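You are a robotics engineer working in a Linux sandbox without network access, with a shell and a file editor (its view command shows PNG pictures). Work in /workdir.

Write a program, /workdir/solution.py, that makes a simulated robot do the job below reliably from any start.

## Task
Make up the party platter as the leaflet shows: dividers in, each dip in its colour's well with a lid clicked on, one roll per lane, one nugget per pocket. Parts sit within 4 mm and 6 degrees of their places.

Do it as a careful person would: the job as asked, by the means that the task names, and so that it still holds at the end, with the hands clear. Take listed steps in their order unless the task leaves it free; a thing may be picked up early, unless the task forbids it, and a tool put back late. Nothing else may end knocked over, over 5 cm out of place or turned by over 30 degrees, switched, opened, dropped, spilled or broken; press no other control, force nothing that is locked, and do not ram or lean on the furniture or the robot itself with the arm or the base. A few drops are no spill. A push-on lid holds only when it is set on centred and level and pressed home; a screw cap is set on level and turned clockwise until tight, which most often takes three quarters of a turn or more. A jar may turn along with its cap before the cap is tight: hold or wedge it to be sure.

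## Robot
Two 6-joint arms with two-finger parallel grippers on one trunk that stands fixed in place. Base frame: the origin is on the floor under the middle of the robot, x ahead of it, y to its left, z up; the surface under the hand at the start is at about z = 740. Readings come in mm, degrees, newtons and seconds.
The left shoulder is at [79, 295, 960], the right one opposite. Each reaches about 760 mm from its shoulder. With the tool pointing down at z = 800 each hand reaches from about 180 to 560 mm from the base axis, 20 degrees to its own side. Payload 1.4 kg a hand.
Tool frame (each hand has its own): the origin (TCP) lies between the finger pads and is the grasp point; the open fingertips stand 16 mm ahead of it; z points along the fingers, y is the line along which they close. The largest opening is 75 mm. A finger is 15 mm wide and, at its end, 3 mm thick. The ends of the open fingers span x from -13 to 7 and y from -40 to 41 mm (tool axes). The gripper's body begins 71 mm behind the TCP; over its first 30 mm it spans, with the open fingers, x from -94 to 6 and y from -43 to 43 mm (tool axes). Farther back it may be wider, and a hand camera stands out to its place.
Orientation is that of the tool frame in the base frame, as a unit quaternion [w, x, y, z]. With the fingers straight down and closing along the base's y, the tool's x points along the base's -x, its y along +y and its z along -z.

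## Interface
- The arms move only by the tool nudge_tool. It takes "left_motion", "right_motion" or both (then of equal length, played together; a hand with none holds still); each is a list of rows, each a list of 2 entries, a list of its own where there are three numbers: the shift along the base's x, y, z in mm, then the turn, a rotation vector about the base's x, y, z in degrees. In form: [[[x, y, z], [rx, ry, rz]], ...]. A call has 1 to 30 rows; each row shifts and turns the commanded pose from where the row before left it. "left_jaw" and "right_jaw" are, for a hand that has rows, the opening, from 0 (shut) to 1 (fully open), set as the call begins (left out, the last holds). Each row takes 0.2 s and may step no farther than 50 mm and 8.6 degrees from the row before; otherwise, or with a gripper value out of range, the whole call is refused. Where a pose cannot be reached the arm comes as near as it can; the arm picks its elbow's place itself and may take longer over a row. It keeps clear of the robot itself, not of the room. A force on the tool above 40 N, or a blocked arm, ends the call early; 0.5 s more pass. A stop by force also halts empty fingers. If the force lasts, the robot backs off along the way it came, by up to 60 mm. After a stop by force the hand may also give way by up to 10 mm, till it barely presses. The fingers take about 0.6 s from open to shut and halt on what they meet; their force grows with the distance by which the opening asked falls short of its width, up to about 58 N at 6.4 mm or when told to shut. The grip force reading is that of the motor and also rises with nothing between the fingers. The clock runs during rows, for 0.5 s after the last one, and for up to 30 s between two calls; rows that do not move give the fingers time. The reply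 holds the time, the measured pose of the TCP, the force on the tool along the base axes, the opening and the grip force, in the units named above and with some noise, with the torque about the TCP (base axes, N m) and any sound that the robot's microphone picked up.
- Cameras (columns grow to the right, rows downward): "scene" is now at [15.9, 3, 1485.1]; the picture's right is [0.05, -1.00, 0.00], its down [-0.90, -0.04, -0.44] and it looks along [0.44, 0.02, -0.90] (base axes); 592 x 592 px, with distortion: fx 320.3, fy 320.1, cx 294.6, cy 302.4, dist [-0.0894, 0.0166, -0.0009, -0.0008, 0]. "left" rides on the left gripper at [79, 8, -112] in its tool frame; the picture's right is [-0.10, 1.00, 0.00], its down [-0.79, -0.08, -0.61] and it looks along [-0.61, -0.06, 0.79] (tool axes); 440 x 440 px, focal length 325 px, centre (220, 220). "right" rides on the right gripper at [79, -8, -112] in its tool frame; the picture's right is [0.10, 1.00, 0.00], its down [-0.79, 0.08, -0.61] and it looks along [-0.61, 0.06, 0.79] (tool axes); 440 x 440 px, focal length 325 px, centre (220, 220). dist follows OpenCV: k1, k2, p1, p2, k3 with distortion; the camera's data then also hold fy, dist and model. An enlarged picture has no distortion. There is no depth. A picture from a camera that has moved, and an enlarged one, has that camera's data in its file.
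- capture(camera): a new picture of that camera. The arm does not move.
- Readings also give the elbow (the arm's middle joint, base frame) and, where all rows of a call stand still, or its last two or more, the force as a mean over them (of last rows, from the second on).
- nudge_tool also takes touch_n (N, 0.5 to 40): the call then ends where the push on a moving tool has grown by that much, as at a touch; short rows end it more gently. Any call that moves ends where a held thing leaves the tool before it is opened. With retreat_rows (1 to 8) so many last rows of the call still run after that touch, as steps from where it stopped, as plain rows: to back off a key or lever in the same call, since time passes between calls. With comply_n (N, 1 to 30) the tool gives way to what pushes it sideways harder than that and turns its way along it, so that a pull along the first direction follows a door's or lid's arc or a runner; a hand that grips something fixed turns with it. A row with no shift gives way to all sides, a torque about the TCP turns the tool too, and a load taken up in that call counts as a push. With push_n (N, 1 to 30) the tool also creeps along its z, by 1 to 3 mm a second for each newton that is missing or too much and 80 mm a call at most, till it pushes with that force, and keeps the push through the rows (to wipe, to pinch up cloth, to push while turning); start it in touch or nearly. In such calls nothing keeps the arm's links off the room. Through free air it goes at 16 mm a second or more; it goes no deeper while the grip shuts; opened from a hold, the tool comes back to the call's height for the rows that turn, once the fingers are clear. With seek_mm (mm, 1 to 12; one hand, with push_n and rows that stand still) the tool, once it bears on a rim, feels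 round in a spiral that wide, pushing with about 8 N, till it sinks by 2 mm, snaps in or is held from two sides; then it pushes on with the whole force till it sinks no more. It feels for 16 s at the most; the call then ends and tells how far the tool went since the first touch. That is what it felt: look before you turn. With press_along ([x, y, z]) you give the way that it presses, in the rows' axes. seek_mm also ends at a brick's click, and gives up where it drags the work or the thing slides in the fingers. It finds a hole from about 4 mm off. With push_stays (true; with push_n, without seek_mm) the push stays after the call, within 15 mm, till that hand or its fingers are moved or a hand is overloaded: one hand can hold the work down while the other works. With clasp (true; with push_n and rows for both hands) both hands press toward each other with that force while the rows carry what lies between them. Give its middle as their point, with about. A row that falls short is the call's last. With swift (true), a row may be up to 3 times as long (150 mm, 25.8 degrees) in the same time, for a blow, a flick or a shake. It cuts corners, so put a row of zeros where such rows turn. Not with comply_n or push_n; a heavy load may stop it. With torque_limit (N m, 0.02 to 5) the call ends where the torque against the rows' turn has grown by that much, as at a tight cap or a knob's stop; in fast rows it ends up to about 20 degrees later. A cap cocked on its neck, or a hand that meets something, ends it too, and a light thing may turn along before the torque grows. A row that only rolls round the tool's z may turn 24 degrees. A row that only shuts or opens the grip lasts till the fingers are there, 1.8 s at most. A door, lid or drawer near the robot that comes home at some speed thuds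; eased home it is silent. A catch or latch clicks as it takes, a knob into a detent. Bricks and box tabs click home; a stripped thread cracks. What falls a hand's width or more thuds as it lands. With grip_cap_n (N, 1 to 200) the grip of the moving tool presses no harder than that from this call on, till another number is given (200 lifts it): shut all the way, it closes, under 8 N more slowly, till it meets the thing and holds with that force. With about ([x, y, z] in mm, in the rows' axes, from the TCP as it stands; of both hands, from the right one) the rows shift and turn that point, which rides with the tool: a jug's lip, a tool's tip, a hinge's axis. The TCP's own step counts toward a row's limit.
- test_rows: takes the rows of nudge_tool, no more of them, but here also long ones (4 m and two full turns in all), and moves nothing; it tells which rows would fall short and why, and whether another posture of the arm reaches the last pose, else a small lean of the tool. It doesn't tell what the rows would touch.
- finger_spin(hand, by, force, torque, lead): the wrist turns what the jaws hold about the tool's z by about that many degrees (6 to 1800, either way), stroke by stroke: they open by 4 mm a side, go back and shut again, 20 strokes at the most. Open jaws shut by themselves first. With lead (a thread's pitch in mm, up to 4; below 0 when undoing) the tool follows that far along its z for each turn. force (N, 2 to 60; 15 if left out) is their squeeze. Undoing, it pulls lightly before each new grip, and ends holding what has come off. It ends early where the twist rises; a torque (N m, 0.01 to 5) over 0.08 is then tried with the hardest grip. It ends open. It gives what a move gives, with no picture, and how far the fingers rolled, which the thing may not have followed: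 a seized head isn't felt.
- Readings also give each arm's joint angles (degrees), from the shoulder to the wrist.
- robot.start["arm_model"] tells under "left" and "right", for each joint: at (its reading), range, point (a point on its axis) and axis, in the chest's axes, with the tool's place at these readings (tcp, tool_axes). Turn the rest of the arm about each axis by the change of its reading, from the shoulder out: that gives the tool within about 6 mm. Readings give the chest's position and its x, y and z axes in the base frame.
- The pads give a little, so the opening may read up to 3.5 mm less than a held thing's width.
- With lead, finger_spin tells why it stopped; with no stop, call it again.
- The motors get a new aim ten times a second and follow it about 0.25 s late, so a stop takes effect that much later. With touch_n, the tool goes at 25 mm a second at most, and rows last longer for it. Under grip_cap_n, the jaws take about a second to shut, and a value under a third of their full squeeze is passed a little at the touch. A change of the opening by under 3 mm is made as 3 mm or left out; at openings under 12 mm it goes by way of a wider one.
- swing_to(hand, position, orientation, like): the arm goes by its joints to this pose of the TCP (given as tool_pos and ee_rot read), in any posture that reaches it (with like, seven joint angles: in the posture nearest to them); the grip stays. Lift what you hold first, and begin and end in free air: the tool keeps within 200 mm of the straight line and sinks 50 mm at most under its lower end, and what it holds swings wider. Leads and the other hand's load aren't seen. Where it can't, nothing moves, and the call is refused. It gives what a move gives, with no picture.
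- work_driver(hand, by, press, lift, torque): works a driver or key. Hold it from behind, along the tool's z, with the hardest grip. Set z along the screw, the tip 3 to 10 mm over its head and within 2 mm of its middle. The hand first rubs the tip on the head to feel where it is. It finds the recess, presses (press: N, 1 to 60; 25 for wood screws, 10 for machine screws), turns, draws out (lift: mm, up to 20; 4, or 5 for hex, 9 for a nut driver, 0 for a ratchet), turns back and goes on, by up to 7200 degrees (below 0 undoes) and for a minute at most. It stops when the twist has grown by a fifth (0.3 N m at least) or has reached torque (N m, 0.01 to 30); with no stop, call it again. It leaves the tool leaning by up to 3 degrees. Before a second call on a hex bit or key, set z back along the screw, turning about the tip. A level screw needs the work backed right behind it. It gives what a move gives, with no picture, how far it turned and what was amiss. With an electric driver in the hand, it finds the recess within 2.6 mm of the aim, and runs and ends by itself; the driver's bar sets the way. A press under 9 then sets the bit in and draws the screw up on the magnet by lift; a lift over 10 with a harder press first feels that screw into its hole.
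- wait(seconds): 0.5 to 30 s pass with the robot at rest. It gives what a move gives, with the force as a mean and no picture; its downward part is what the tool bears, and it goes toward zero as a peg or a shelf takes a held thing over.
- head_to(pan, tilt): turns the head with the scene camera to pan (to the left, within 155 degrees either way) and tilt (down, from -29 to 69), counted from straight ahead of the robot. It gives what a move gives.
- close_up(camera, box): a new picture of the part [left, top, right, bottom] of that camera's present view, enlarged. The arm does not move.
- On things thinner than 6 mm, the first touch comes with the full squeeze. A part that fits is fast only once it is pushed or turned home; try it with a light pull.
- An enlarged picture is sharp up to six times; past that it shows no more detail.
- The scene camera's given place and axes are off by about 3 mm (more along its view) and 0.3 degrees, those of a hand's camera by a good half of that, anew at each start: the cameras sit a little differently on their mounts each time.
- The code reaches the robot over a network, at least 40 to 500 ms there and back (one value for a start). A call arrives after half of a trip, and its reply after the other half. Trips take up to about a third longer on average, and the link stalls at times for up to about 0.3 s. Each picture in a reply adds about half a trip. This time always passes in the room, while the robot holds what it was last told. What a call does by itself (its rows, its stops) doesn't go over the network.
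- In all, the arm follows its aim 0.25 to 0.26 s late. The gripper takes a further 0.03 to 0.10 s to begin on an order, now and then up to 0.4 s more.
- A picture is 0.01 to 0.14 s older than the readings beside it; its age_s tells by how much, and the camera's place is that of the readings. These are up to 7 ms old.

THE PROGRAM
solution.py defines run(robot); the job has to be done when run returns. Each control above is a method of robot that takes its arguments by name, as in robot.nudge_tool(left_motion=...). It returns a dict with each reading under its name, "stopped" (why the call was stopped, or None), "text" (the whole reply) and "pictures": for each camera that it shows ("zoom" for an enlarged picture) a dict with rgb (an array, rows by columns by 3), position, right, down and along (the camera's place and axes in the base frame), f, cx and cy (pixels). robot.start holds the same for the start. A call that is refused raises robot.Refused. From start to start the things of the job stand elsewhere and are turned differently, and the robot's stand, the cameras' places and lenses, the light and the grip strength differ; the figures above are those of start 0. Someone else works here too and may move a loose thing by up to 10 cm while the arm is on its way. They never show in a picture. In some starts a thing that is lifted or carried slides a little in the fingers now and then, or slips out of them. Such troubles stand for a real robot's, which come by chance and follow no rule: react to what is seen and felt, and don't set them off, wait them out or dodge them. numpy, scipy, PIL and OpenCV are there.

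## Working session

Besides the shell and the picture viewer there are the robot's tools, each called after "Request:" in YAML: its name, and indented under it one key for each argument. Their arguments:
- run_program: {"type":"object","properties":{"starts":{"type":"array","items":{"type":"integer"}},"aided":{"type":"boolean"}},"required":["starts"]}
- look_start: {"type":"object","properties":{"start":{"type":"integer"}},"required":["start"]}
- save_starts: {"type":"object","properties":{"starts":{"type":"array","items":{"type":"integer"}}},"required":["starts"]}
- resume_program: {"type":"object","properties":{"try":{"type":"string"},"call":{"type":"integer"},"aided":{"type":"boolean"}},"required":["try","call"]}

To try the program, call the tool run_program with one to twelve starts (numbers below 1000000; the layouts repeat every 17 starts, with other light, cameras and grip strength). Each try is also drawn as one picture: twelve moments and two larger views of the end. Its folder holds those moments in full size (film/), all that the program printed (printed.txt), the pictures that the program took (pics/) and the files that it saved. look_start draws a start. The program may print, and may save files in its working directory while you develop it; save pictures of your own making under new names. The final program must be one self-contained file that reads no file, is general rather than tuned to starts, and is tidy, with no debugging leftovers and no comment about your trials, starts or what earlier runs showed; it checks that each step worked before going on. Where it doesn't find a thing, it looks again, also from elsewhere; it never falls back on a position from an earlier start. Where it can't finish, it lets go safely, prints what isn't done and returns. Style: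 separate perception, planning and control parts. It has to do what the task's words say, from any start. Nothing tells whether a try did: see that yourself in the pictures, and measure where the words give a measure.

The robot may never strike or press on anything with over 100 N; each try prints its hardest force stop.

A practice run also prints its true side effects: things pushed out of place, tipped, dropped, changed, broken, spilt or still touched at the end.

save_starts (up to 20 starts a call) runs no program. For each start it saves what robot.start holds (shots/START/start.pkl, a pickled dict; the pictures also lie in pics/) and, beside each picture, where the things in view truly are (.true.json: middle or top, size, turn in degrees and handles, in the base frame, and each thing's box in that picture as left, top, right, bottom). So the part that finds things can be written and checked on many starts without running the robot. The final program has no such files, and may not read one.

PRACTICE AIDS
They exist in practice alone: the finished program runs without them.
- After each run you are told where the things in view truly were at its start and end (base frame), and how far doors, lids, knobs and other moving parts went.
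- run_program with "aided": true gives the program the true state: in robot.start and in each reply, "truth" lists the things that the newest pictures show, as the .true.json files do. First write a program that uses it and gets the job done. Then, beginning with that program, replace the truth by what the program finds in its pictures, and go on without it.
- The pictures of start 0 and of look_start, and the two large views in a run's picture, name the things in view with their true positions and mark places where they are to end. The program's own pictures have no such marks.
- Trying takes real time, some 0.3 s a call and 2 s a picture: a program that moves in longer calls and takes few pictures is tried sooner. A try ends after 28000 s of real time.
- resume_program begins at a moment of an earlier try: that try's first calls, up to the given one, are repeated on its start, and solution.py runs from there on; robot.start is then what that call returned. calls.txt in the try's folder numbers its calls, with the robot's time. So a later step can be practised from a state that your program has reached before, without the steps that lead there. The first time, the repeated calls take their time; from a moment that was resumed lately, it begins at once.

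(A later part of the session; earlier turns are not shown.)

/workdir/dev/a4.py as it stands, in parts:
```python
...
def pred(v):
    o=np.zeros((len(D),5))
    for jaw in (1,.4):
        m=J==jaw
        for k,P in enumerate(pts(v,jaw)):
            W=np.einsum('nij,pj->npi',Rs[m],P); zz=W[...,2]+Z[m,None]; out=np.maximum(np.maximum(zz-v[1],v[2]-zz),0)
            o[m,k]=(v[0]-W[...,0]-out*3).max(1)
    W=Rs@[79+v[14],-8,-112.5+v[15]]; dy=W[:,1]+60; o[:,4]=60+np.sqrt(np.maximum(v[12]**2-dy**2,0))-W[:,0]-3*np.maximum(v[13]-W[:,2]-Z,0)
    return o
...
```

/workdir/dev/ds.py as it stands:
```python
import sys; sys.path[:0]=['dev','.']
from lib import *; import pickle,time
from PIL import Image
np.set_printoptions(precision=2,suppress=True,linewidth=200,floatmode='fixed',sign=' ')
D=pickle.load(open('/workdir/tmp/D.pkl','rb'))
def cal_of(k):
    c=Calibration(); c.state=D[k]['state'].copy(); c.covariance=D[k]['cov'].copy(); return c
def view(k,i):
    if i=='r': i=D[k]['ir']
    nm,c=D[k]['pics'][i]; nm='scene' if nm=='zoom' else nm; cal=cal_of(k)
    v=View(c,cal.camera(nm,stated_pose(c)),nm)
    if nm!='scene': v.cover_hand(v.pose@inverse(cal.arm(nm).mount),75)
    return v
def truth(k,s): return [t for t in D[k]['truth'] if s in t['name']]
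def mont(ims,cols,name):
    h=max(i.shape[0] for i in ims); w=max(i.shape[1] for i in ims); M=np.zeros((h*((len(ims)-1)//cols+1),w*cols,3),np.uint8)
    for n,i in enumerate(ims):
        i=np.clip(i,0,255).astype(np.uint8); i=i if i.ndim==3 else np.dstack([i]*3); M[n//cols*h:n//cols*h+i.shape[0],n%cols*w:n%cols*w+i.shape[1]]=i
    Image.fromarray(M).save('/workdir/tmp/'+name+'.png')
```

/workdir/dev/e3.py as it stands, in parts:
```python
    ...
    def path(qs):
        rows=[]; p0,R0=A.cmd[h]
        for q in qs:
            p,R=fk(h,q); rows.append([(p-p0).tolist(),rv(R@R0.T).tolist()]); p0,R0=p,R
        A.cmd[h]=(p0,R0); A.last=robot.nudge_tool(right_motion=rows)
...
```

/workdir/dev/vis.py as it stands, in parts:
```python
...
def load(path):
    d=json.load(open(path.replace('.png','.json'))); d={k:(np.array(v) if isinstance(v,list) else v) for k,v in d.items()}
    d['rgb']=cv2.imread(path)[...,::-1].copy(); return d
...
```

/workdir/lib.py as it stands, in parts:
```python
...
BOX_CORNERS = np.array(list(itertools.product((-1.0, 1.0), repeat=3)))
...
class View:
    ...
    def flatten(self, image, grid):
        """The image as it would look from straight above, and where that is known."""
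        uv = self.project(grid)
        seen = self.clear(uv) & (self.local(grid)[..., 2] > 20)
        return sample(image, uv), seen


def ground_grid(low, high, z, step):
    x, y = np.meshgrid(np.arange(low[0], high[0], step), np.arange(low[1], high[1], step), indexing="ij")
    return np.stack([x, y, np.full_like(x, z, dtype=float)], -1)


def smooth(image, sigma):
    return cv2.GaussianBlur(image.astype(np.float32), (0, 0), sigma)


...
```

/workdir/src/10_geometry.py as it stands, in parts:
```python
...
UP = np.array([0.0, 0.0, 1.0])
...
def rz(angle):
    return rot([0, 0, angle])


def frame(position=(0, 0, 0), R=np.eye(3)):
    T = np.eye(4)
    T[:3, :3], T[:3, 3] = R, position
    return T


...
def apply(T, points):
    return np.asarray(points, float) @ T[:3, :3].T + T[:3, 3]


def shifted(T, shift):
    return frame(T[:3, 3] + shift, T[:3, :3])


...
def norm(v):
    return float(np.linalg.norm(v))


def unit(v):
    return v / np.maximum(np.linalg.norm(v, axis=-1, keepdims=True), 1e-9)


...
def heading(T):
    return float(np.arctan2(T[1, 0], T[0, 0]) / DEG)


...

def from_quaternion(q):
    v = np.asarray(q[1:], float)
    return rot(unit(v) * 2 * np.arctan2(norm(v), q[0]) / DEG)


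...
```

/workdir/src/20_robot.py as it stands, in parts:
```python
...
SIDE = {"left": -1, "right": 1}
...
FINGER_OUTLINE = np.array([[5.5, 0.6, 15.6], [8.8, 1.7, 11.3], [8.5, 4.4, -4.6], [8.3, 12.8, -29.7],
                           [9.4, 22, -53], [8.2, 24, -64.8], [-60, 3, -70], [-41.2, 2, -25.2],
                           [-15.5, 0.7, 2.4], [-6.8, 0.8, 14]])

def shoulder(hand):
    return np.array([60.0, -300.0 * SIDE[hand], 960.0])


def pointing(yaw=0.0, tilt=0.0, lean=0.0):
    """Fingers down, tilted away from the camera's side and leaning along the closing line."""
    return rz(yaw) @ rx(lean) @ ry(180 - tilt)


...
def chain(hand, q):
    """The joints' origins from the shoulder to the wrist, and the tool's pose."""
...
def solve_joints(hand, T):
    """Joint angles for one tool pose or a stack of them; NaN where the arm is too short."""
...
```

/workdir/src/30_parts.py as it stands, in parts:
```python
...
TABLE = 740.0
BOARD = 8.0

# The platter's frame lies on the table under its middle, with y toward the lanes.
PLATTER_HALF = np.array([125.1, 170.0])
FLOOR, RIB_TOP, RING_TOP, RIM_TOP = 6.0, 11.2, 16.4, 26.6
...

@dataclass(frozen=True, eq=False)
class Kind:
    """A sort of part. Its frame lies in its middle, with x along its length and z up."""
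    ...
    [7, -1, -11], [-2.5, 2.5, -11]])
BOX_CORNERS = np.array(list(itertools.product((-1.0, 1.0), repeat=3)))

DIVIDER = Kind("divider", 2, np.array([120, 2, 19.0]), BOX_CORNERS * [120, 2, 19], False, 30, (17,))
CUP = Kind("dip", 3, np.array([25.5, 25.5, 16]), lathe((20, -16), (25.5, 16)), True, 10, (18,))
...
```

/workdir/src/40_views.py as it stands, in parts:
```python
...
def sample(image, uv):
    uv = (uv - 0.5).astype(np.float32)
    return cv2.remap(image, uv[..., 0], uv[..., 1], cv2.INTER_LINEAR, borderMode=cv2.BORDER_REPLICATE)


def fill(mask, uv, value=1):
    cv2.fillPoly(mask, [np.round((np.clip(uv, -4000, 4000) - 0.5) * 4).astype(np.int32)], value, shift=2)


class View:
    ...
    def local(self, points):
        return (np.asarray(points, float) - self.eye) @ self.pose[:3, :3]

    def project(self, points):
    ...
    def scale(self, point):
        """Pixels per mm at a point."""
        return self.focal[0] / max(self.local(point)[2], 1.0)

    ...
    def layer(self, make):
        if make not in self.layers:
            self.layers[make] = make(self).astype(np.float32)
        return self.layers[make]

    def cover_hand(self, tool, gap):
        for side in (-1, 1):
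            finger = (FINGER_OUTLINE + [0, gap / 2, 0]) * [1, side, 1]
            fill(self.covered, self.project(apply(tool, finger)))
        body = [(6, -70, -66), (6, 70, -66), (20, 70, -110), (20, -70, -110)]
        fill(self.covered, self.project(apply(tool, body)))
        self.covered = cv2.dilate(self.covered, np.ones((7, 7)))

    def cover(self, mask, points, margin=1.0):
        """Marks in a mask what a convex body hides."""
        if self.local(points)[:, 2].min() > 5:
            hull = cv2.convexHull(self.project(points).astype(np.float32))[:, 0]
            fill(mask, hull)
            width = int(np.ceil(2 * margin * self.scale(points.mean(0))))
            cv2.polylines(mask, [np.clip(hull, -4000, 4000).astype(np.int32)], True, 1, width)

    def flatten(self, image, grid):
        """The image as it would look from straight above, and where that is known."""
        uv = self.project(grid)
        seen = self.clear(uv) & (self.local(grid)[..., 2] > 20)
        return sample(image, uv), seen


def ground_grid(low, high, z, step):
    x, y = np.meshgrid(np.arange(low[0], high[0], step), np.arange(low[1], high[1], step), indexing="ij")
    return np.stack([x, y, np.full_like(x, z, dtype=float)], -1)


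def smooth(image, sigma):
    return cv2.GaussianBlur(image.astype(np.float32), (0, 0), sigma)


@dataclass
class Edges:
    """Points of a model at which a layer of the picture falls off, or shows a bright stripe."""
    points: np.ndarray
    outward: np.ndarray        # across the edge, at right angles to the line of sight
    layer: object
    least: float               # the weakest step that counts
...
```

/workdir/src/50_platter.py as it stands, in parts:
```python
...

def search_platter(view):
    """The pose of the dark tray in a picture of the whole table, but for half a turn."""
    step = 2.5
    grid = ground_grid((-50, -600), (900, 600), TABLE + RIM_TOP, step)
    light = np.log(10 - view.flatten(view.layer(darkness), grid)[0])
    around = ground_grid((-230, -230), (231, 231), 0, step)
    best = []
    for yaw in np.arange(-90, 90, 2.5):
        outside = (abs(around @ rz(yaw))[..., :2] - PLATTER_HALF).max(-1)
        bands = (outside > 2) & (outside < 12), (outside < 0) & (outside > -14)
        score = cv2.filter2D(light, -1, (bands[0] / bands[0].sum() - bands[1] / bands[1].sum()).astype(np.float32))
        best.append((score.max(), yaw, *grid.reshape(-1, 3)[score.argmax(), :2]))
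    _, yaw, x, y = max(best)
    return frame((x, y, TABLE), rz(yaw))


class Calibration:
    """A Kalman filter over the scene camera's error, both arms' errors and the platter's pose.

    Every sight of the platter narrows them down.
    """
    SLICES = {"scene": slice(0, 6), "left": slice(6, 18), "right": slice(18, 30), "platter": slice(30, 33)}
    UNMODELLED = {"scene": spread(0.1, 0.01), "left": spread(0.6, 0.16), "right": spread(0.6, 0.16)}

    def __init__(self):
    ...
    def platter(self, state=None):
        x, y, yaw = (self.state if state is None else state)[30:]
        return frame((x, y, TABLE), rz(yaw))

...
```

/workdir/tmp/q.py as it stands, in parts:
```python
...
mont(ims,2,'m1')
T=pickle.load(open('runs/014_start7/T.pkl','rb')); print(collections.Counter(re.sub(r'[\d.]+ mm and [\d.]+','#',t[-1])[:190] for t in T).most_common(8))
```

View /workdir/tmp/m1.png

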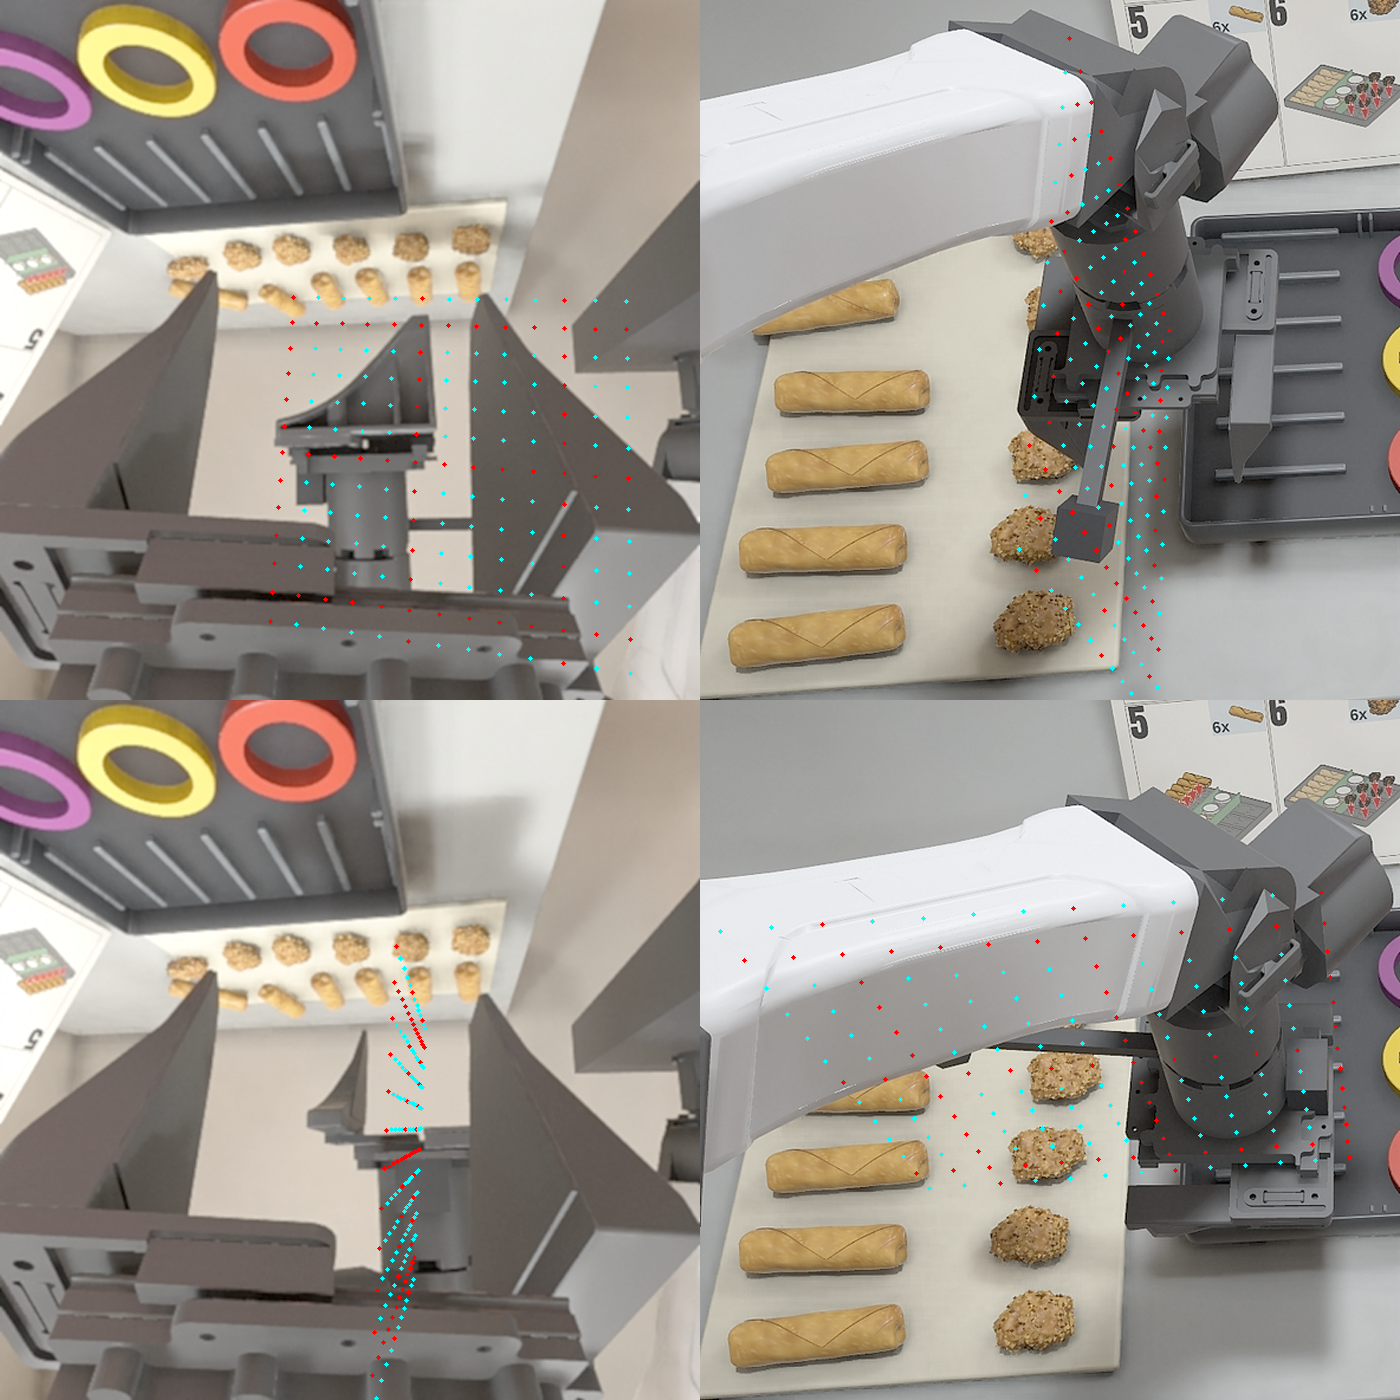

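```bash
cd /workdir; cat > dev/a7.py <<'E'
import sys; sys.path[:0]=['dev']
from ds import *; import re
from scipy.optimize import least_squares
np.set_printoptions(precision=1)
S=[]
for jaw,R,y,z,t in pickle.load(open('runs/014_start7/T.pkl','rb')):
    m=re.search(r"fall short: row 2 \(row 2: the arm would meet the robot's body; short by ([\d.]+) mm and 0.0",t)
    if m: S.append((jaw,R,y,z,140+float(m[1])))
J,Rs,Y,Z,X=[np.array(a) for a in zip(*S)]; print(len(S),sorted(set(X))[:30])
def edges(V,pairs,n=9): return np.vstack([np.linspace(V[a],V[b],n) for a,b in pairs])
BP=[(a,b) for a in range(8) for b in range(a) if abs(BOX_CORNERS[a]-BOX_CORNERS[b]).sum()==2]
def box(lo,hi): return edges((BOX_CORNERS+1)/2*(np.array(hi)-lo)+lo,BP)
def plate(P,v,r=0,side=0):
    W=np.einsum('nij,pj->npi',Rs,P)+side*(J*37.5)[:,None,None]*Rs[:,None,:,1]; zz=W[...,2]+Z[:,None]; dz=np.maximum(np.maximum(zz-v[1],v[2]-zz),0); m=v[3]+r
    return (v[0]-W[...,0]+np.sqrt(np.maximum(m*m-dz*dz,0))-np.maximum(dz-m,0)*4).max(1)
def base(P,v,r):
    W=np.einsum('nij,pj->npi',Rs,P); dy=W[...,1]+Y[:,None]-300; R=v[4]+r
    return (60+np.sqrt(np.maximum(R*R-dy*dy,0))-W[...,0]-4*np.maximum(abs(dy)-R,0)).max(1)
def pred(v):
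    f1=box([v[5],0,v[8]],[v[6],v[7],v[9]]); f2=box([v[10],0,v[13]],[v[11],v[12],v[14]]); f3=box([v[20],0,v[23]],[v[21],v[22],v[24]])
    o=[np.maximum(plate(f,v,0,1),plate(f*[1,-1,1],v,0,-1)) for f in (f1,f2,f3)]
    o.append(plate(box([-94,-43,-101],[6,43,-71]),v))
    c=np.array([[v[15],v[16],v[17]]]); o+=[plate(c,v,v[18]),base(c,v,v[18]),plate(np.linspace([-20,8,v[17]],c[0],12),v,v[19])]
    return np.array(o).T
rng=np.random.default_rng(0); best=[]
for it in range(8):
    v0=np.array([160,860,815,5,55, -90,7,22,-88,-55, -45,7,12,-55,-25, 88,8,-125,15,4, -20,7,4,-25,15.])
    s=least_squares(lambda v:np.r_[pred(v).max(1)-X,(v-v0)/15],v0+rng.normal(0,4,len(v0))*(it>0),loss='cauchy',f_scale=2,max_nfev=25,diff_step=None); best.append((s.cost,s.x))
best.sort(key=lambda b:b[0])
for c,v in best[:3]: print(round(c),v)
v=best[0][1]; o=pred(v); r=o.max(1)-X; print(np.percentile(r,[0,2,10,50,90,98,100]),np.bincount(o.argmax(1)))
for k in range(7):
    m=o.argmax(1)==k
    if m.any(): print(k,m.sum(),np.percentile(r[m],[0,10,50,90,100]))
for j in (.5,.7,1): print(j,np.percentile(r[J==j],[0,10,50,90,100]))
E
time python3 dev/a7.py
```

```text
650 [np.float64(156.0), np.float64(159.0), np.float64(161.0), np.float64(162.0), np.float64(163.0), np.float64(164.0), np.float64(165.0), np.float64(166.0), np.float64(167.0), np.float64(168.0), np.float64(169.0), np.float64(170.0), np.float64(171.0), np.float64(172.0), np.float64(173.0), np.float64(174.0), np.float64(175.0), np.float64(176.0), np.float64(177.0), np.float64(178.0), np.float64(179.0), np.float64(180.0), np.float64(181.0), np.float64(182.0), np.float64(183.0), np.float64(184.0), np.float64(185.0), np.float64(186.0), np.float64(187.0), np.float64(188.0)]
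1058 [ 152.2  855.6  797.2    9.7   41.9  -87.3    7.7   26.5  -68.7  -49.8  -56.1    8.6   15.2  -52.1  -21.0   87.1    7.0 -130.8   18.6    4.0  -10.9    8.9    5.3  -16.4   15.8]
1058 [ 159.3  857.8  795.2    2.7   42.4  -87.0    7.6   26.3  -70.3  -49.6  -52.0    8.8   13.6  -42.6  -17.4   86.1    8.3 -129.4   19.1    4.0   -9.3    8.8    5.5  -29.7   15.5]
1062 [ 161.4  856.7  796.4    1.8   44.5  -84.7    6.5   25.7  -68.2  -51.6  -51.5    8.5   13.3  -52.3  -19.4   80.3    6.2 -126.9   22.1    4.0   -8.9    8.0    5.3  -10.9   14.0]
[-25.0 -13.6  -2.5   0.0   3.7  23.0 102.4] [ 234  104  162   27   86   37]
0 234 [-20.9  -1.8  -0.1   1.6  36.1]
1 104 [-4.8 -2.4 -0.0  1.6  3.9]
2 162 [-19.0  -1.6  -0.0   1.2   3.9]
3 27 [-9.4  0.1  4.6 12.7 59.7]
4 86 [-21.2  -6.9   0.5  32.4 102.4]
5 37 [-25.0 -18.2  -0.5   4.6   9.3]
0.5 [-20.1  -3.2   0.0   4.0  68.1]
0.7 [-25.0  -2.0  -0.1   3.6  96.7]
1 [-22.7  -2.3   0.2   2.8 102.4]
real	2m30.092s
user	2m17.186s
sys	0m26.232s
```

```bash
cd /workdir; cat > dev/a8.py <<'E'
exec(open('dev/a7.py').read().split('def plate')[0])
def plate(P,v,r=0,side=0):
    W=np.einsum('nij,pj->npi',Rs,P)+side*(J*37.5)[:,None,None]*Rs[:,None,:,1]; zz=W[...,2]+Z[:,None]
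    dz=np.hypot(np.maximum(np.maximum(zz-v[1],v[2]-zz),0),np.maximum(W[...,1]+Y[:,None]-v[5],0)); m=v[3]+r
    return (v[0]-W[...,0]+np.sqrt(np.maximum(m*m-dz*dz,0))-np.maximum(dz-m,0)*4).max(1)
def base(P,v,r):
    W=np.einsum('nij,pj->npi',Rs,P); dy=W[...,1]+Y[:,None]-300; R=v[4]+r
    return (60+np.sqrt(np.maximum(R*R-dy*dy,0))-W[...,0]-4*np.maximum(abs(dy)-R,0)).max(1)
def pred(v):
    f=np.vstack([box([-85,0,-68],[6,v[11],v[13]]),box([-52,0,-50],[6.5,v[12],v[14]]),box([-9,0,-20],[7,3.3,15])])
    o=[np.maximum(plate(f,v,0,1),plate(f*[1,-1,1],v,0,-1))]
    o.append(plate(box([-94,-v[10],-101],[6,v[10],-71]),v))
    c=np.array([v[6:9]]); o+=[plate(c,v,v[9]),base(c,v,v[9])]
    return np.array(o).T
rng=np.random.default_rng(0); best=[]
for it in range(8):
    v0=np.array([160,856,800,4,45,430, 88,8,-127,18,40,24,12.5,-51,-21])
    s=least_squares(lambda v:np.r_[pred(v).max(1)-X,(v-v0)/15],v0+rng.normal(0,1,len(v0))*(it>0)*np.r_[[3]*5,30,[3]*9],loss='cauchy',f_scale=2,max_nfev=25); best.append((s.cost,s.x))
best.sort(key=lambda b:b[0])
for c,v in best[:3]: print(round(c),v)
v=best[0][1]; o=pred(v); r=o.max(1)-X; print(np.percentile(r,[0,2,10,50,90,98,100]),np.bincount(o.argmax(1)))
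for i in np.where(abs(r)>9)[0]: print(J[i],int(Z[i]),int(Y[i]),X[i],r[i].round(),o[i].argmax(),'cam',Rs[i]@v[6:9]+[X[i],Y[i],Z[i]])
E
time python3 dev/a8.py | tail -n +2 | head -50
```

```text
822 [ 159.4  857.4  795.7    5.2   45.0  429.4   86.2    8.4 -128.9   16.4   26.8   24.2   13.8  -50.8  -22.8]
823 [ 160.7  858.0  795.8    4.0   45.3  429.4   85.9    8.4 -128.4   16.4   11.7   24.1   13.9  -50.6  -23.1]
824 [ 155.6  856.1  797.3    9.1   45.8  426.5   86.7    7.1 -128.5   15.8   27.0   24.2   13.6  -51.2  -22.3]
[-29.3 -19.5  -3.0  -0.0   1.8   6.6  39.1] [ 530    4   77   39]
0.5 810 374 230.0 -10.0 0 cam [ 109.1  350.1  904.3]
0.5 768 261 207.0 17.0 2 cam [ 113.9  222.9  886.3]
0.5 840 330 248.0 -20.0 3 cam [ 138.5  319.3  949.5]
0.5 768 281 263.0 -20.0 2 cam [ 163.2  312.4  883.0]
0.5 785 407 271.0 -20.0 2 cam [ 161.8  357.5  883.5]
0.5 768 190 271.0 -18.0 2 cam [ 167.2  169.7  881.6]
0.5 768 310 184.0 15.0 2 cam [ 108.2  373.2  888.2]
0.5 785 279 221.0 -11.0 2 cam [ 115.3  243.8  892.8]
0.5 768 305 260.0 -21.0 2 cam [ 167.9  255.1  882.3]
0.5 768 403 249.0 -29.0 2 cam [ 153.2  447.8  881.8]
0.5 840 258 229.0 -20.0 0 cam [ 115.3  242.6  944.5]
0.5 840 318 222.0 -15.0 3 cam [ 116.6  345.2  951.0]
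0.5 768 363 245.0 -23.0 2 cam [ 169.6  290.0  882.4]
0.5 768 372 264.0 -17.0 2 cam [ 167.5  327.8  881.2]
0.7 768 223 266.0 -21.0 2 cam [ 166.4  190.7  882.7]
0.7 768 205 180.0 34.0 2 cam [  91.6  160.7  887.6]
0.7 768 308 245.0 -20.0 2 cam [ 169.8  234.2  881.6]
0.7 768 191 262.0 -15.0 2 cam [ 165.6  147.0  881.2]
0.7 810 277 201.0 -10.0 3 cam [ 115.4  341.9  922.7]
0.7 768 339 207.0 16.0 2 cam [ 113.2  374.2  886.7]
0.7 768 193 196.0 -12.0 2 cam [ 169.4  298.0  879.5]
0.7 840 303 241.0 -21.0 3 cam [ 141.0  288.2  957.8]
0.7 768 298 265.0 -24.0 2 cam [ 164.9  271.5  883.7]
0.7 768 319 211.0 9.0 2 cam [ 120.6  275.6  886.4]
0.7 810 296 201.0 -23.0 3 cam [ 138.4  272.5  950.0]
1.0 768 411 187.0 31.0 2 cam [  76.9  463.1  864.7]
1.0 768 308 196.0 -13.0 0 cam [ 116.0  348.8  894.8]
1.0 810 372 198.0 -17.0 3 cam [ 136.6  316.7  941.3]
1.0 840 259 216.0 -20.0 0 cam [  98.4  233.0  937.8]
1.0 768 209 175.0 39.0 2 cam [  93.8  149.1  885.7]
1.0 768 274 217.0 11.0 2 cam [ 117.2  271.1  886.9]
1.0 810 246 237.0 -15.0 0 cam [ 110.4  239.6  899.7]
1.0 768 411 188.0 34.0 2 cam [  89.6  405.6  888.0]
1.0 840 298 218.0 -18.0 0 cam [ 140.8  327.6  971.6]
1.0 810 321 193.0 -18.0 0 cam [ 140.4  295.1  953.6]
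1.0 840 365 226.0 -22.0 3 cam [ 141.9  287.7  944.5]
1.0 840 300 206.0 -17.0 0 cam [ 147.5  280.9  982.4]
1.0 785 321 216.0 -10.0 2 cam [ 119.4  262.4  891.5]
real	1m31.540s
user	1m33.935s
sys	0m11.124s
```

```bash
cd /workdir
cat > tmp/q.py <<'E'
import sys; sys.path[:0]=['dev']
from ds import *
ims=[];ims2=[]
for k in range(17):
    v=view(k,0); C=cal_of(k).state[30:]
    if k==3: v.pose=v.stated; C=[401,-60,0]
    g=ground_grid((C[0]-250,C[1]-520),(C[0]+420,C[1]+520),748,2.)
    rgb=smooth(v.rgb,.7); L=np.log(rgb+10); im,seen=v.flatten(np.dstack([L[...,0]-L[...,1],L[...,1]-L[...,2],L[...,2]]),g)
    ref=np.median(im[seen],0); t=np.hypot(*(im-ref)[...,:2].transpose(2,0,1)); print(k,ref,end=' ')
    o=np.clip(v.flatten(v.rgb,g)[0]*1.1,0,255)
    for x in range(25,335,50): o[x,::4]=(0,0,255)
    for y in range(10,520,50): o[::4,y]=(0,0,255)
    ims.append(o[::-1,::-1]); ims2.append(t[::-1,::-1]*900)
mont(ims[:12]+[ims2[i] for i in (0,5,7,11)],4,'m1')
E
python3 tmp/q.py
```

```text
0 [ 0.00  0.01  5.00] 1 [ 0.03  0.04  5.09] 2 [-0.01 -0.01  4.92] 3 [ 0.07  0.08  4.75] 4 [ 0.02  0.07  5.02] 5 [ 0.02  0.03  4.88] 6 [ 0.07  0.08  4.82] 7 [-0.01  0.01  5.02] 8 [ 0.05  0.07  4.93] 9 [ 0.03  0.08  5.11] 10 [-0.01 -0.00  4.96] 11 [ 0.05  0.09  4.92] 12 [ 0.03  0.05  5.09] 13 [ 0.08  0.07  5.01] 14 [ 0.02  0.03  4.93] 15 [ 0.04  0.06  4.96] 16 [ 0.08  0.09  4.92] 
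```

View /workdir/tmp/m1.png

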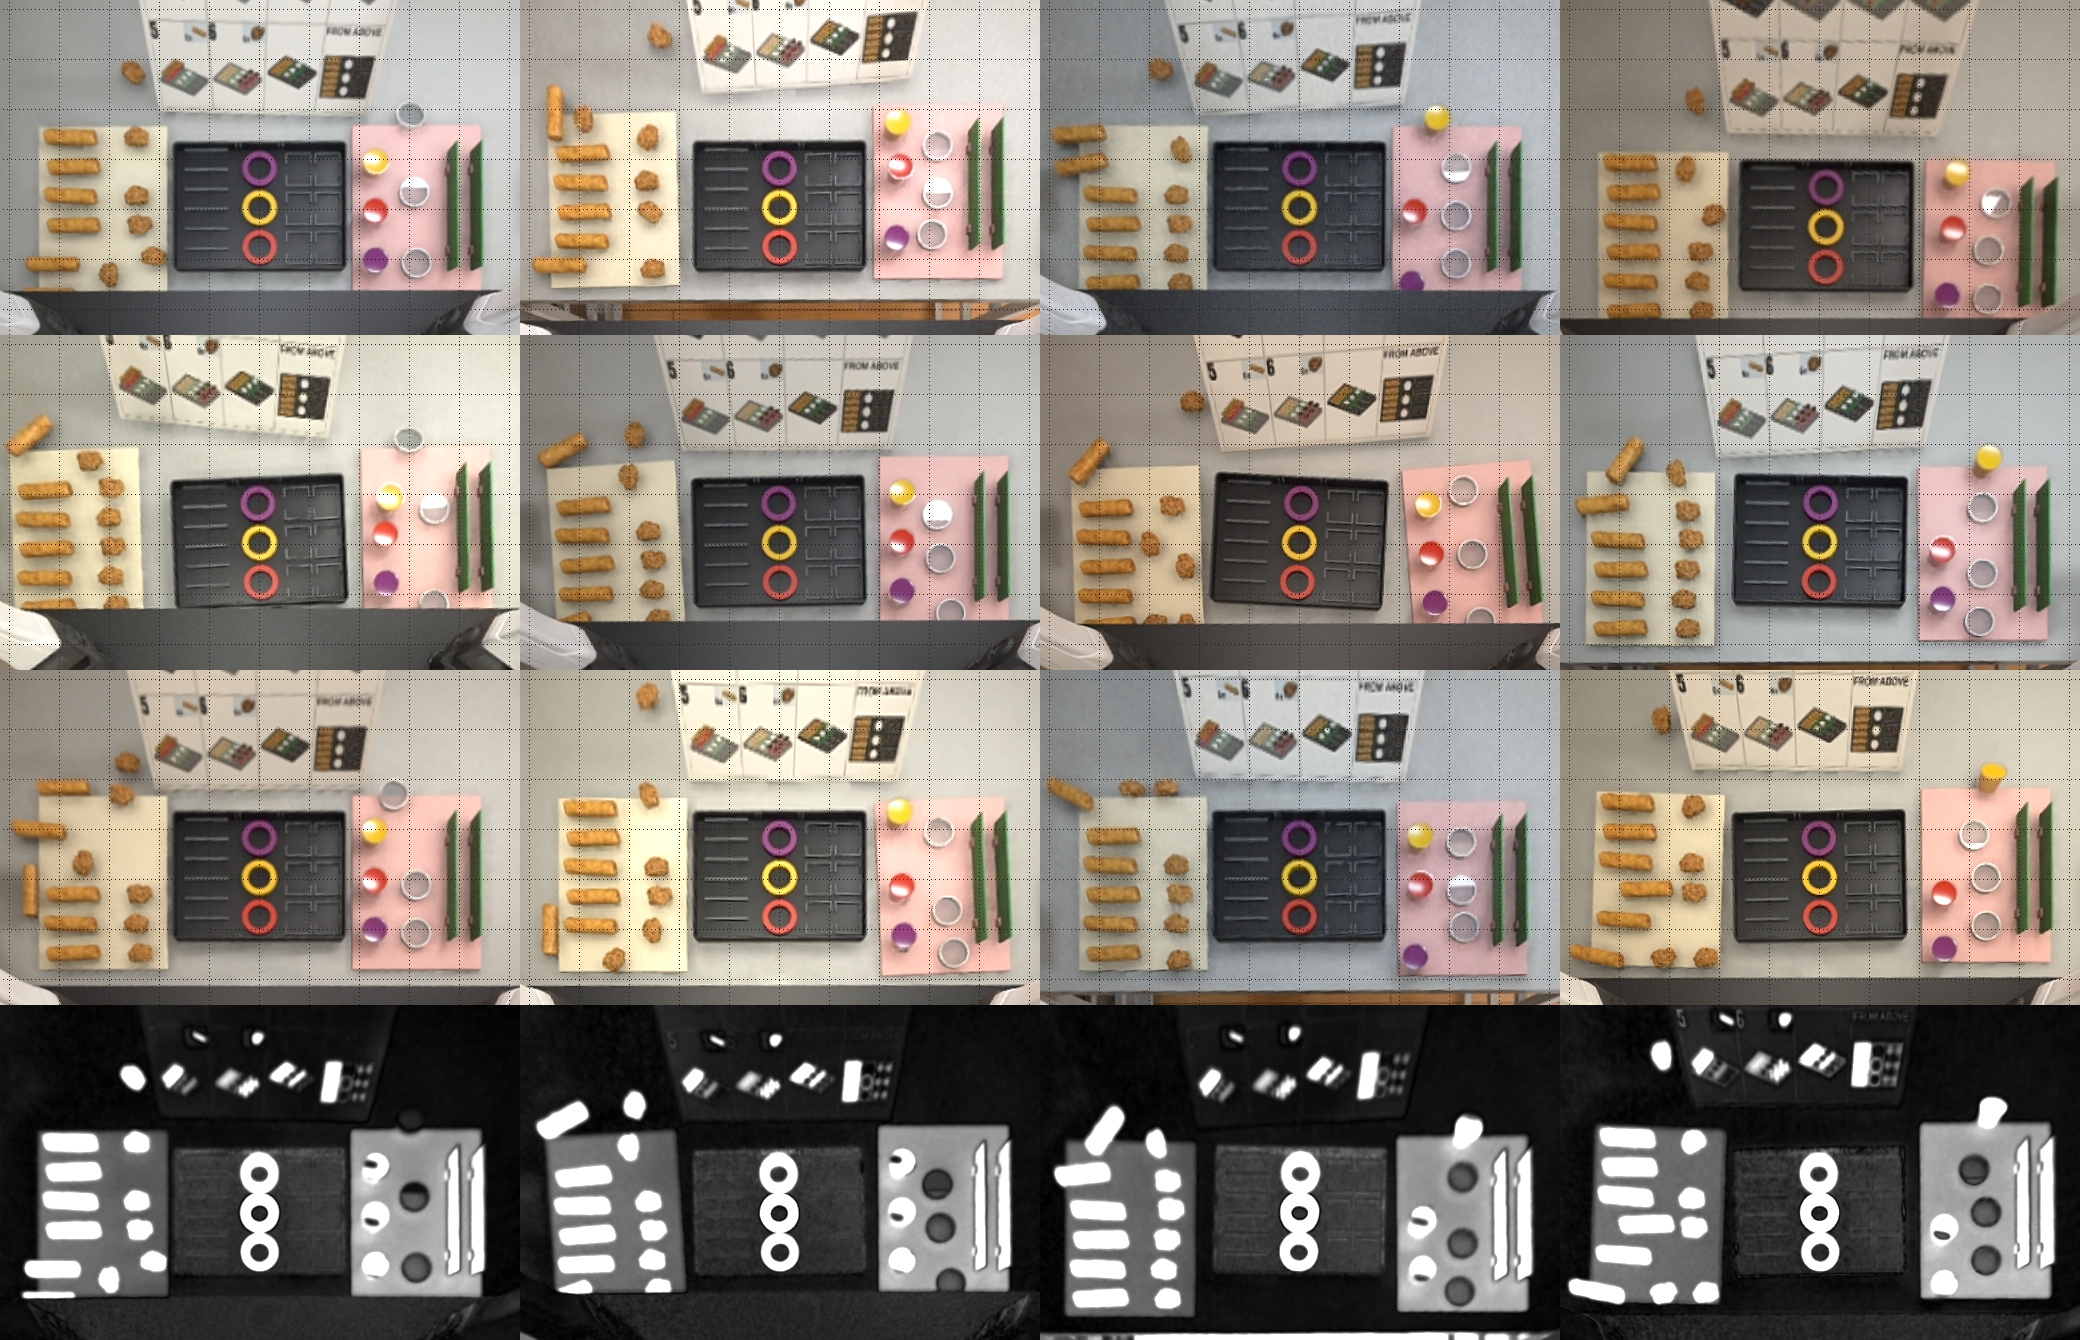

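```bash
cd /workdir; python3 - <<'E'
import re
p='src/20_robot.py'; s=open(p).read()
s=s.replace('''

def shoulder(hand):''','''PLATE_LOW, PLATE_HIGH = np.array([-110.0, -430, 796]), np.array([160.0, 430, 857])   # the arms stand on it


def shoulder(hand):''',1)
open(p,'w').write(s)
p='src/10_geometry.py'; s=open(p).read()
s=s.replace('''def from_quaternion(q):''','''def box(low, high):
    return np.array(list(itertools.product(*zip(low, high))), float)


def block(half):
    return box(-np.asarray(half), half)


def ramp(value, start, end):
    return np.clip((value - start) / (end - start), 0, 1)


def from_quaternion(q):''',1)
open(p,'w').write(s)
p='src/40_views.py'; s=open(p).read()
s=s.replace("np.clip(uv, -4000, 4000) - 0.5","np.clip(uv, -1e5, 1e5) - 0.5")
a=s.index('    def cover_hand'); b=s.index('    def flatten')
s=s[:a]+'''    def cover(self, mask, points, margin=1.0):
        """Marks in a mask what a convex body hides."""
        near, depth = 20.0, self.local(points)[:, 2:]
        ahead = depth[:, 0] > near
        if ahead.any():
            a, b, da, db = points[ahead, None], points[None, ~ahead], depth[ahead, None], depth[None, ~ahead]
            points = np.vstack([points[ahead], (a + (b - a) * (da - near) / (da - db)).reshape(-1, 3)])
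            hull = cv2.convexHull(np.clip(self.project(points), -1e4, 1e4).astype(np.float32))[:, 0]
            fill(mask, hull)
            width = int(np.clip(2 * margin * self.scale(points.mean(0)), 1, 60))
            cv2.polylines(mask, [hull.astype(np.int32)], True, 1, width)

    def cover_hand(self, tool, gap):
        for side in (-1, 1):
            finger = (FINGER_OUTLINE + [0, gap / 2, 0]) * [1, side, 1]
            fill(self.covered, self.project(apply(tool, finger)))
        body = [(6, -70, -66), (6, 70, -66), (20, 70, -110), (20, -70, -110)]
        fill(self.covered, self.project(apply(tool, body)))
        self.covered = cv2.dilate(self.covered, np.ones((7, 7)))

    def cover_arm(self, hand, q):
        points, tool = chain(hand, q)
        points = np.vstack([shoulder(hand) - UP * 60, points])
        for link, radius in zip(zip(points, points[1:]), (42, 42, 42, 48)):
            self.cover(self.covered, np.vstack([end + block([radius] * 3) for end in link]))
        for low, high in (((-94, -62, -170), (10, 62, -50)), ((-45, -52, -50), (10, 52, 16)),
                          ((0, -22, -145), (105, 22, -110))):
            self.cover(self.covered, apply(tool, box(low, high)))

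'''+s[b:]
s=s.replace('''@dataclass
class Edges:''','''def outside_box(points, half, rounding=0.0):
    """The distance from the outline of a rounded rectangle, below zero inside."""
    d = abs(points[..., :2]) - half[:2] + rounding
    return np.linalg.norm(np.maximum(d, 0), axis=-1) + np.minimum(d.max(-1), 0) - rounding


def search_shape(view, image, grid, bands, size, yaws, count, apart):
    """Slides a shape over a top view of the image; gives the best places as (score, pose).

    bands(points) tells which points lie in the shape's bright band and which in its dark one.
    """
    top, seen = view.flatten(image, grid)
    seen = seen.astype(np.float32)
    step = grid[1, 0, 0] - grid[0, 0, 0]
    size = np.ceil(size / step) * step
    around = ground_grid((-size, -size), (size + 0.1, size + 0.1), 0, step)

    def mean(band):
        kernel = (band / band.sum()).astype(np.float32)
        total, share = (cv2.filter2D(a, -1, kernel, borderType=cv2.BORDER_CONSTANT) for a in (top * seen, seen))
        return total / np.maximum(share, 0.05), share

    scores = []
    for yaw in yaws:
        (bright, share), (dark, dark_share) = map(mean, bands(around @ rz(yaw)))
        scores.append((bright - dark) * ramp(np.minimum(share, dark_share + 0.2), 0.4, 0.9) ** 0.5)
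    score, turn, found = np.max(scores, 0), np.argmax(scores, 0), []
    for _ in range(count):
        at = np.unravel_index(score.argmax(), score.shape)
        found.append((float(score[at]), frame(grid[at], rz(yaws[turn[at]]))))
        score[np.linalg.norm(grid - grid[at], axis=-1) < apart] = -1
    return found


@dataclass
class Edges:''',1)
open(p,'w').write(s)
p='src/50_platter.py'; s=open(p).read()
a=s.index('def search_platter'); b=s.index('class Calibration')
s=s[:a]+'''def search_slab(view, image, half, z, count):
    """Places of a flat rectangular thing that is bright in an image of the whole table."""
    def bands(points):
        outside = outside_box(points, half)
        return (outside < 0) & (outside > -14), (outside > 2) & (outside < 12)

    grid = ground_grid((0, -700), (900, 700), TABLE + z, 2.5)
    found = search_shape(view, image, grid, bands, norm(half) + 15, np.arange(-45, 45, 1.5), count, 2 * min(half))
    return [shifted(pose, -UP * z) for _, pose in found]


def search_platter(view):
    return search_slab(view, -np.log(10 - view.layer(darkness)), PLATTER_HALF, RIM_TOP, 1)[0]


'''+s[b:]
open(p,'w').write(s)
p='src/30_parts.py'; s=open(p).read()
s=s.replace('''BOARD = 8.0
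''','''BOARD, BOARD_HALF = 8.0, np.array([172.5, 128.0])
LEAFLET = np.array([(x, y, z) for y in (-210, 210) for x, z in ((0, 0), (150, 262), (190, 0))], float)
''')
s=s.replace('''BOX_CORNERS = np.array(list(itertools.product((-1.0, 1.0), repeat=3)))
''','').replace("BOX_CORNERS * [120, 2, 19]","block([120, 2, 19])")
open(p,'w').write(s)
E
cat > src/57_furniture.py <<'E'
def tint(view):
    """How far each pixel's colour is from the grey of the table."""
    light = np.log(smooth(view.rgb, 0.7) + 10)
    chroma = light[..., :2] - light[..., 1:]
    top, seen = view.flatten(chroma, ground_grid((200, -600), (900, 600), TABLE, 10))
    return np.linalg.norm(chroma - np.median(top[seen], 0), axis=-1)


def search_boards(view, platter):
    image = ramp(view.layer(tint), 0.04, 0.09)
    blank = np.zeros(image.shape, np.uint8)
    view.cover(blank, apply(platter, block([*PLATTER_HALF, 0])) + UP * RIM_TOP)
    return search_slab(view, image * (1 - blank), BOARD_HALF, BOARD, 2)


def search_leaflet(view, platter):
    """The pose of the leaflet, which leans back behind the platter, from its foot and sides."""
    image = ramp(view.layer(tint), 0.015, 0.045)
    up, along = unit(LEAFLET[1] - LEAFLET[0]), np.array([0, 1.0, 0])
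    lines = [(np.linspace(LEAFLET[0], LEAFLET[3], 20), up)]
    lines += [(np.linspace(LEAFLET[k], LEAFLET[k] + up * 120, 8), along * side) for k, side in ((0, 1), (3, -1))]
    inside, outside = (np.vstack([line + inward * depth for line, inward in lines]) for depth in (5, -5))
    places = (ground_grid((100, -200), (350, 200), 0, 4) + platter[:3, 3]).reshape(-1, 1, 3)
    best = []
    for yaw in np.arange(-12, 12.1, 1.5):
        score = sum(sign * sample(image, view.project(places + points @ rz(yaw).T)).mean(1)
                    for sign, points in ((1, inside), (-1, outside)))
        best.append((score.max(), yaw, score.argmax()))
    _, yaw, at = max(best)
    return frame(places[at, 0], rz(yaw))


E
./build.sh; cat > tmp/q.py <<'E'
import sys; sys.path[:0]=['dev']
from ds import *
ims=[]; F={}
for k in range(17):
    t=time.time(); v=view(k,0)
    if k==3: v.pose=v.stated
    v.cover(v.covered,np.vstack([np.linspace(a,b,9) for a in box(PLATE_LOW,PLATE_HIGH) for b in box(PLATE_LOW,PLATE_HIGH)]),3)
    for h in SIDE: v.cover_arm(h,solve_joints(h,frame([300,-500*SIDE[h],1000],pointing())))
    P=search_platter(v); B=search_boards(v,P); L=search_leaflet(v,P); F[k]=(B,L)
    print(k,'%.1f'%(time.time()-t),(np.r_[P[:2,3],heading(P)]-cal_of(k).state[30:]).round(),[(np.r_[b[:2,3]-P[:2,3],heading(b)]).round().astype(int).tolist() for b in B+[L]])
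    im=cv2.resize((v.rgb*(1-.4*v.covered[...,None]*[0,1,1]))[100:420,60:560].astype(np.uint8),None,fx=1.3,fy=1.3)
    for Q in [apply(b,block([*BOARD_HALF,0])[[0,2,6,4]])+UP*8 for b in B]+[apply(L,LEAFLET[[0,1,4,3]])]:
        Q=np.vstack([np.linspace(a,b,8) for a,b in zip(Q,np.roll(Q,-1,0))]); cv2.polylines(im,[((v.project(Q)-[60,100])*1.3*8-4).astype(np.int32)],True,(0,0,255),1,cv2.LINE_AA,3)
    ims.append(im)
pickle.dump(F,open('tmp/F.pkl','wb'))
mont([ims[i] for i in (0,2,3,4,5,6,8,14,16)],3,'m1')
E
python3 tmp/q.py
```

```text
0 4.5 [-4.00  1.00 -0.00] [[-2, 312, 0], [2, -315, 0], [248, 56, -4]]
1 4.3 [-3.00 -1.00 -0.00] [[20, 335, 2], [38, -315, 0], [320, -52, 4]]
2 4.5 [-4.00  2.00 -1.00] [[0, 310, 0], [0, -318, 0], [260, 12, 0]]
3 4.5 [27.00 -3.00 -0.00] [[-12, 325, 0], [-28, -322, 0], [240, -12, -3]]
4 4.7 [-2.00 -1.00 -1.00] [[18, 368, 2], [25, -332, 0], [284, 84, -7]]
5 4.5 [-4.00 -1.00  0.00] [[10, -328, 0], [-8, 328, 4], [204, -12, 0]]
6 4.5 [-4.00 -0.00  0.00] [[25, 328, 2], [-8, -345, 4], [252, -44, 3]]
7 4.4 [-6.00  1.00 -0.00] [[-25, 338, 0], [-15, -325, 0], [264, -20, 6]]
8 4.5 [-5.00  2.00  0.00] [[-2, -318, 0], [-2, 310, 0], [232, 8, -2]]
9 4.8 [-6.00  1.00 -0.00] [[-8, 312, 0], [-10, -325, 3], [260, -24, -4]]
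10 4.3 [-4.00  1.00 -0.00] [[-8, 312, 0], [-15, -328, 0], [256, 4, -3]]
11 4.9 [-5.00 -0.00  1.00] [[2, 322, -2], [12, -332, 0], [272, 56, -2]]
12 4.8 [-5.00  0.00  1.00] [[-48, -322, 0], [-58, 322, -2], [220, -24, 3]]
13 4.8 [-5.00 -1.00  1.00] [[-38, 342, 2], [-20, -320, 0], [236, 68, -4]]
14 4.3 [-5.00 -0.00 -0.00] [[0, -338, 0], [-8, 335, 0], [204, 4, -3]]
15 4.7 [-4.00 -0.00  0.00] [[-2, 312, 0], [-22, -328, 3], [248, -20, -2]]
16 4.8 [-3.00 -1.00 -1.00] [[-10, 340, 4], [-42, -322, 2], [212, -20, -2]]
```

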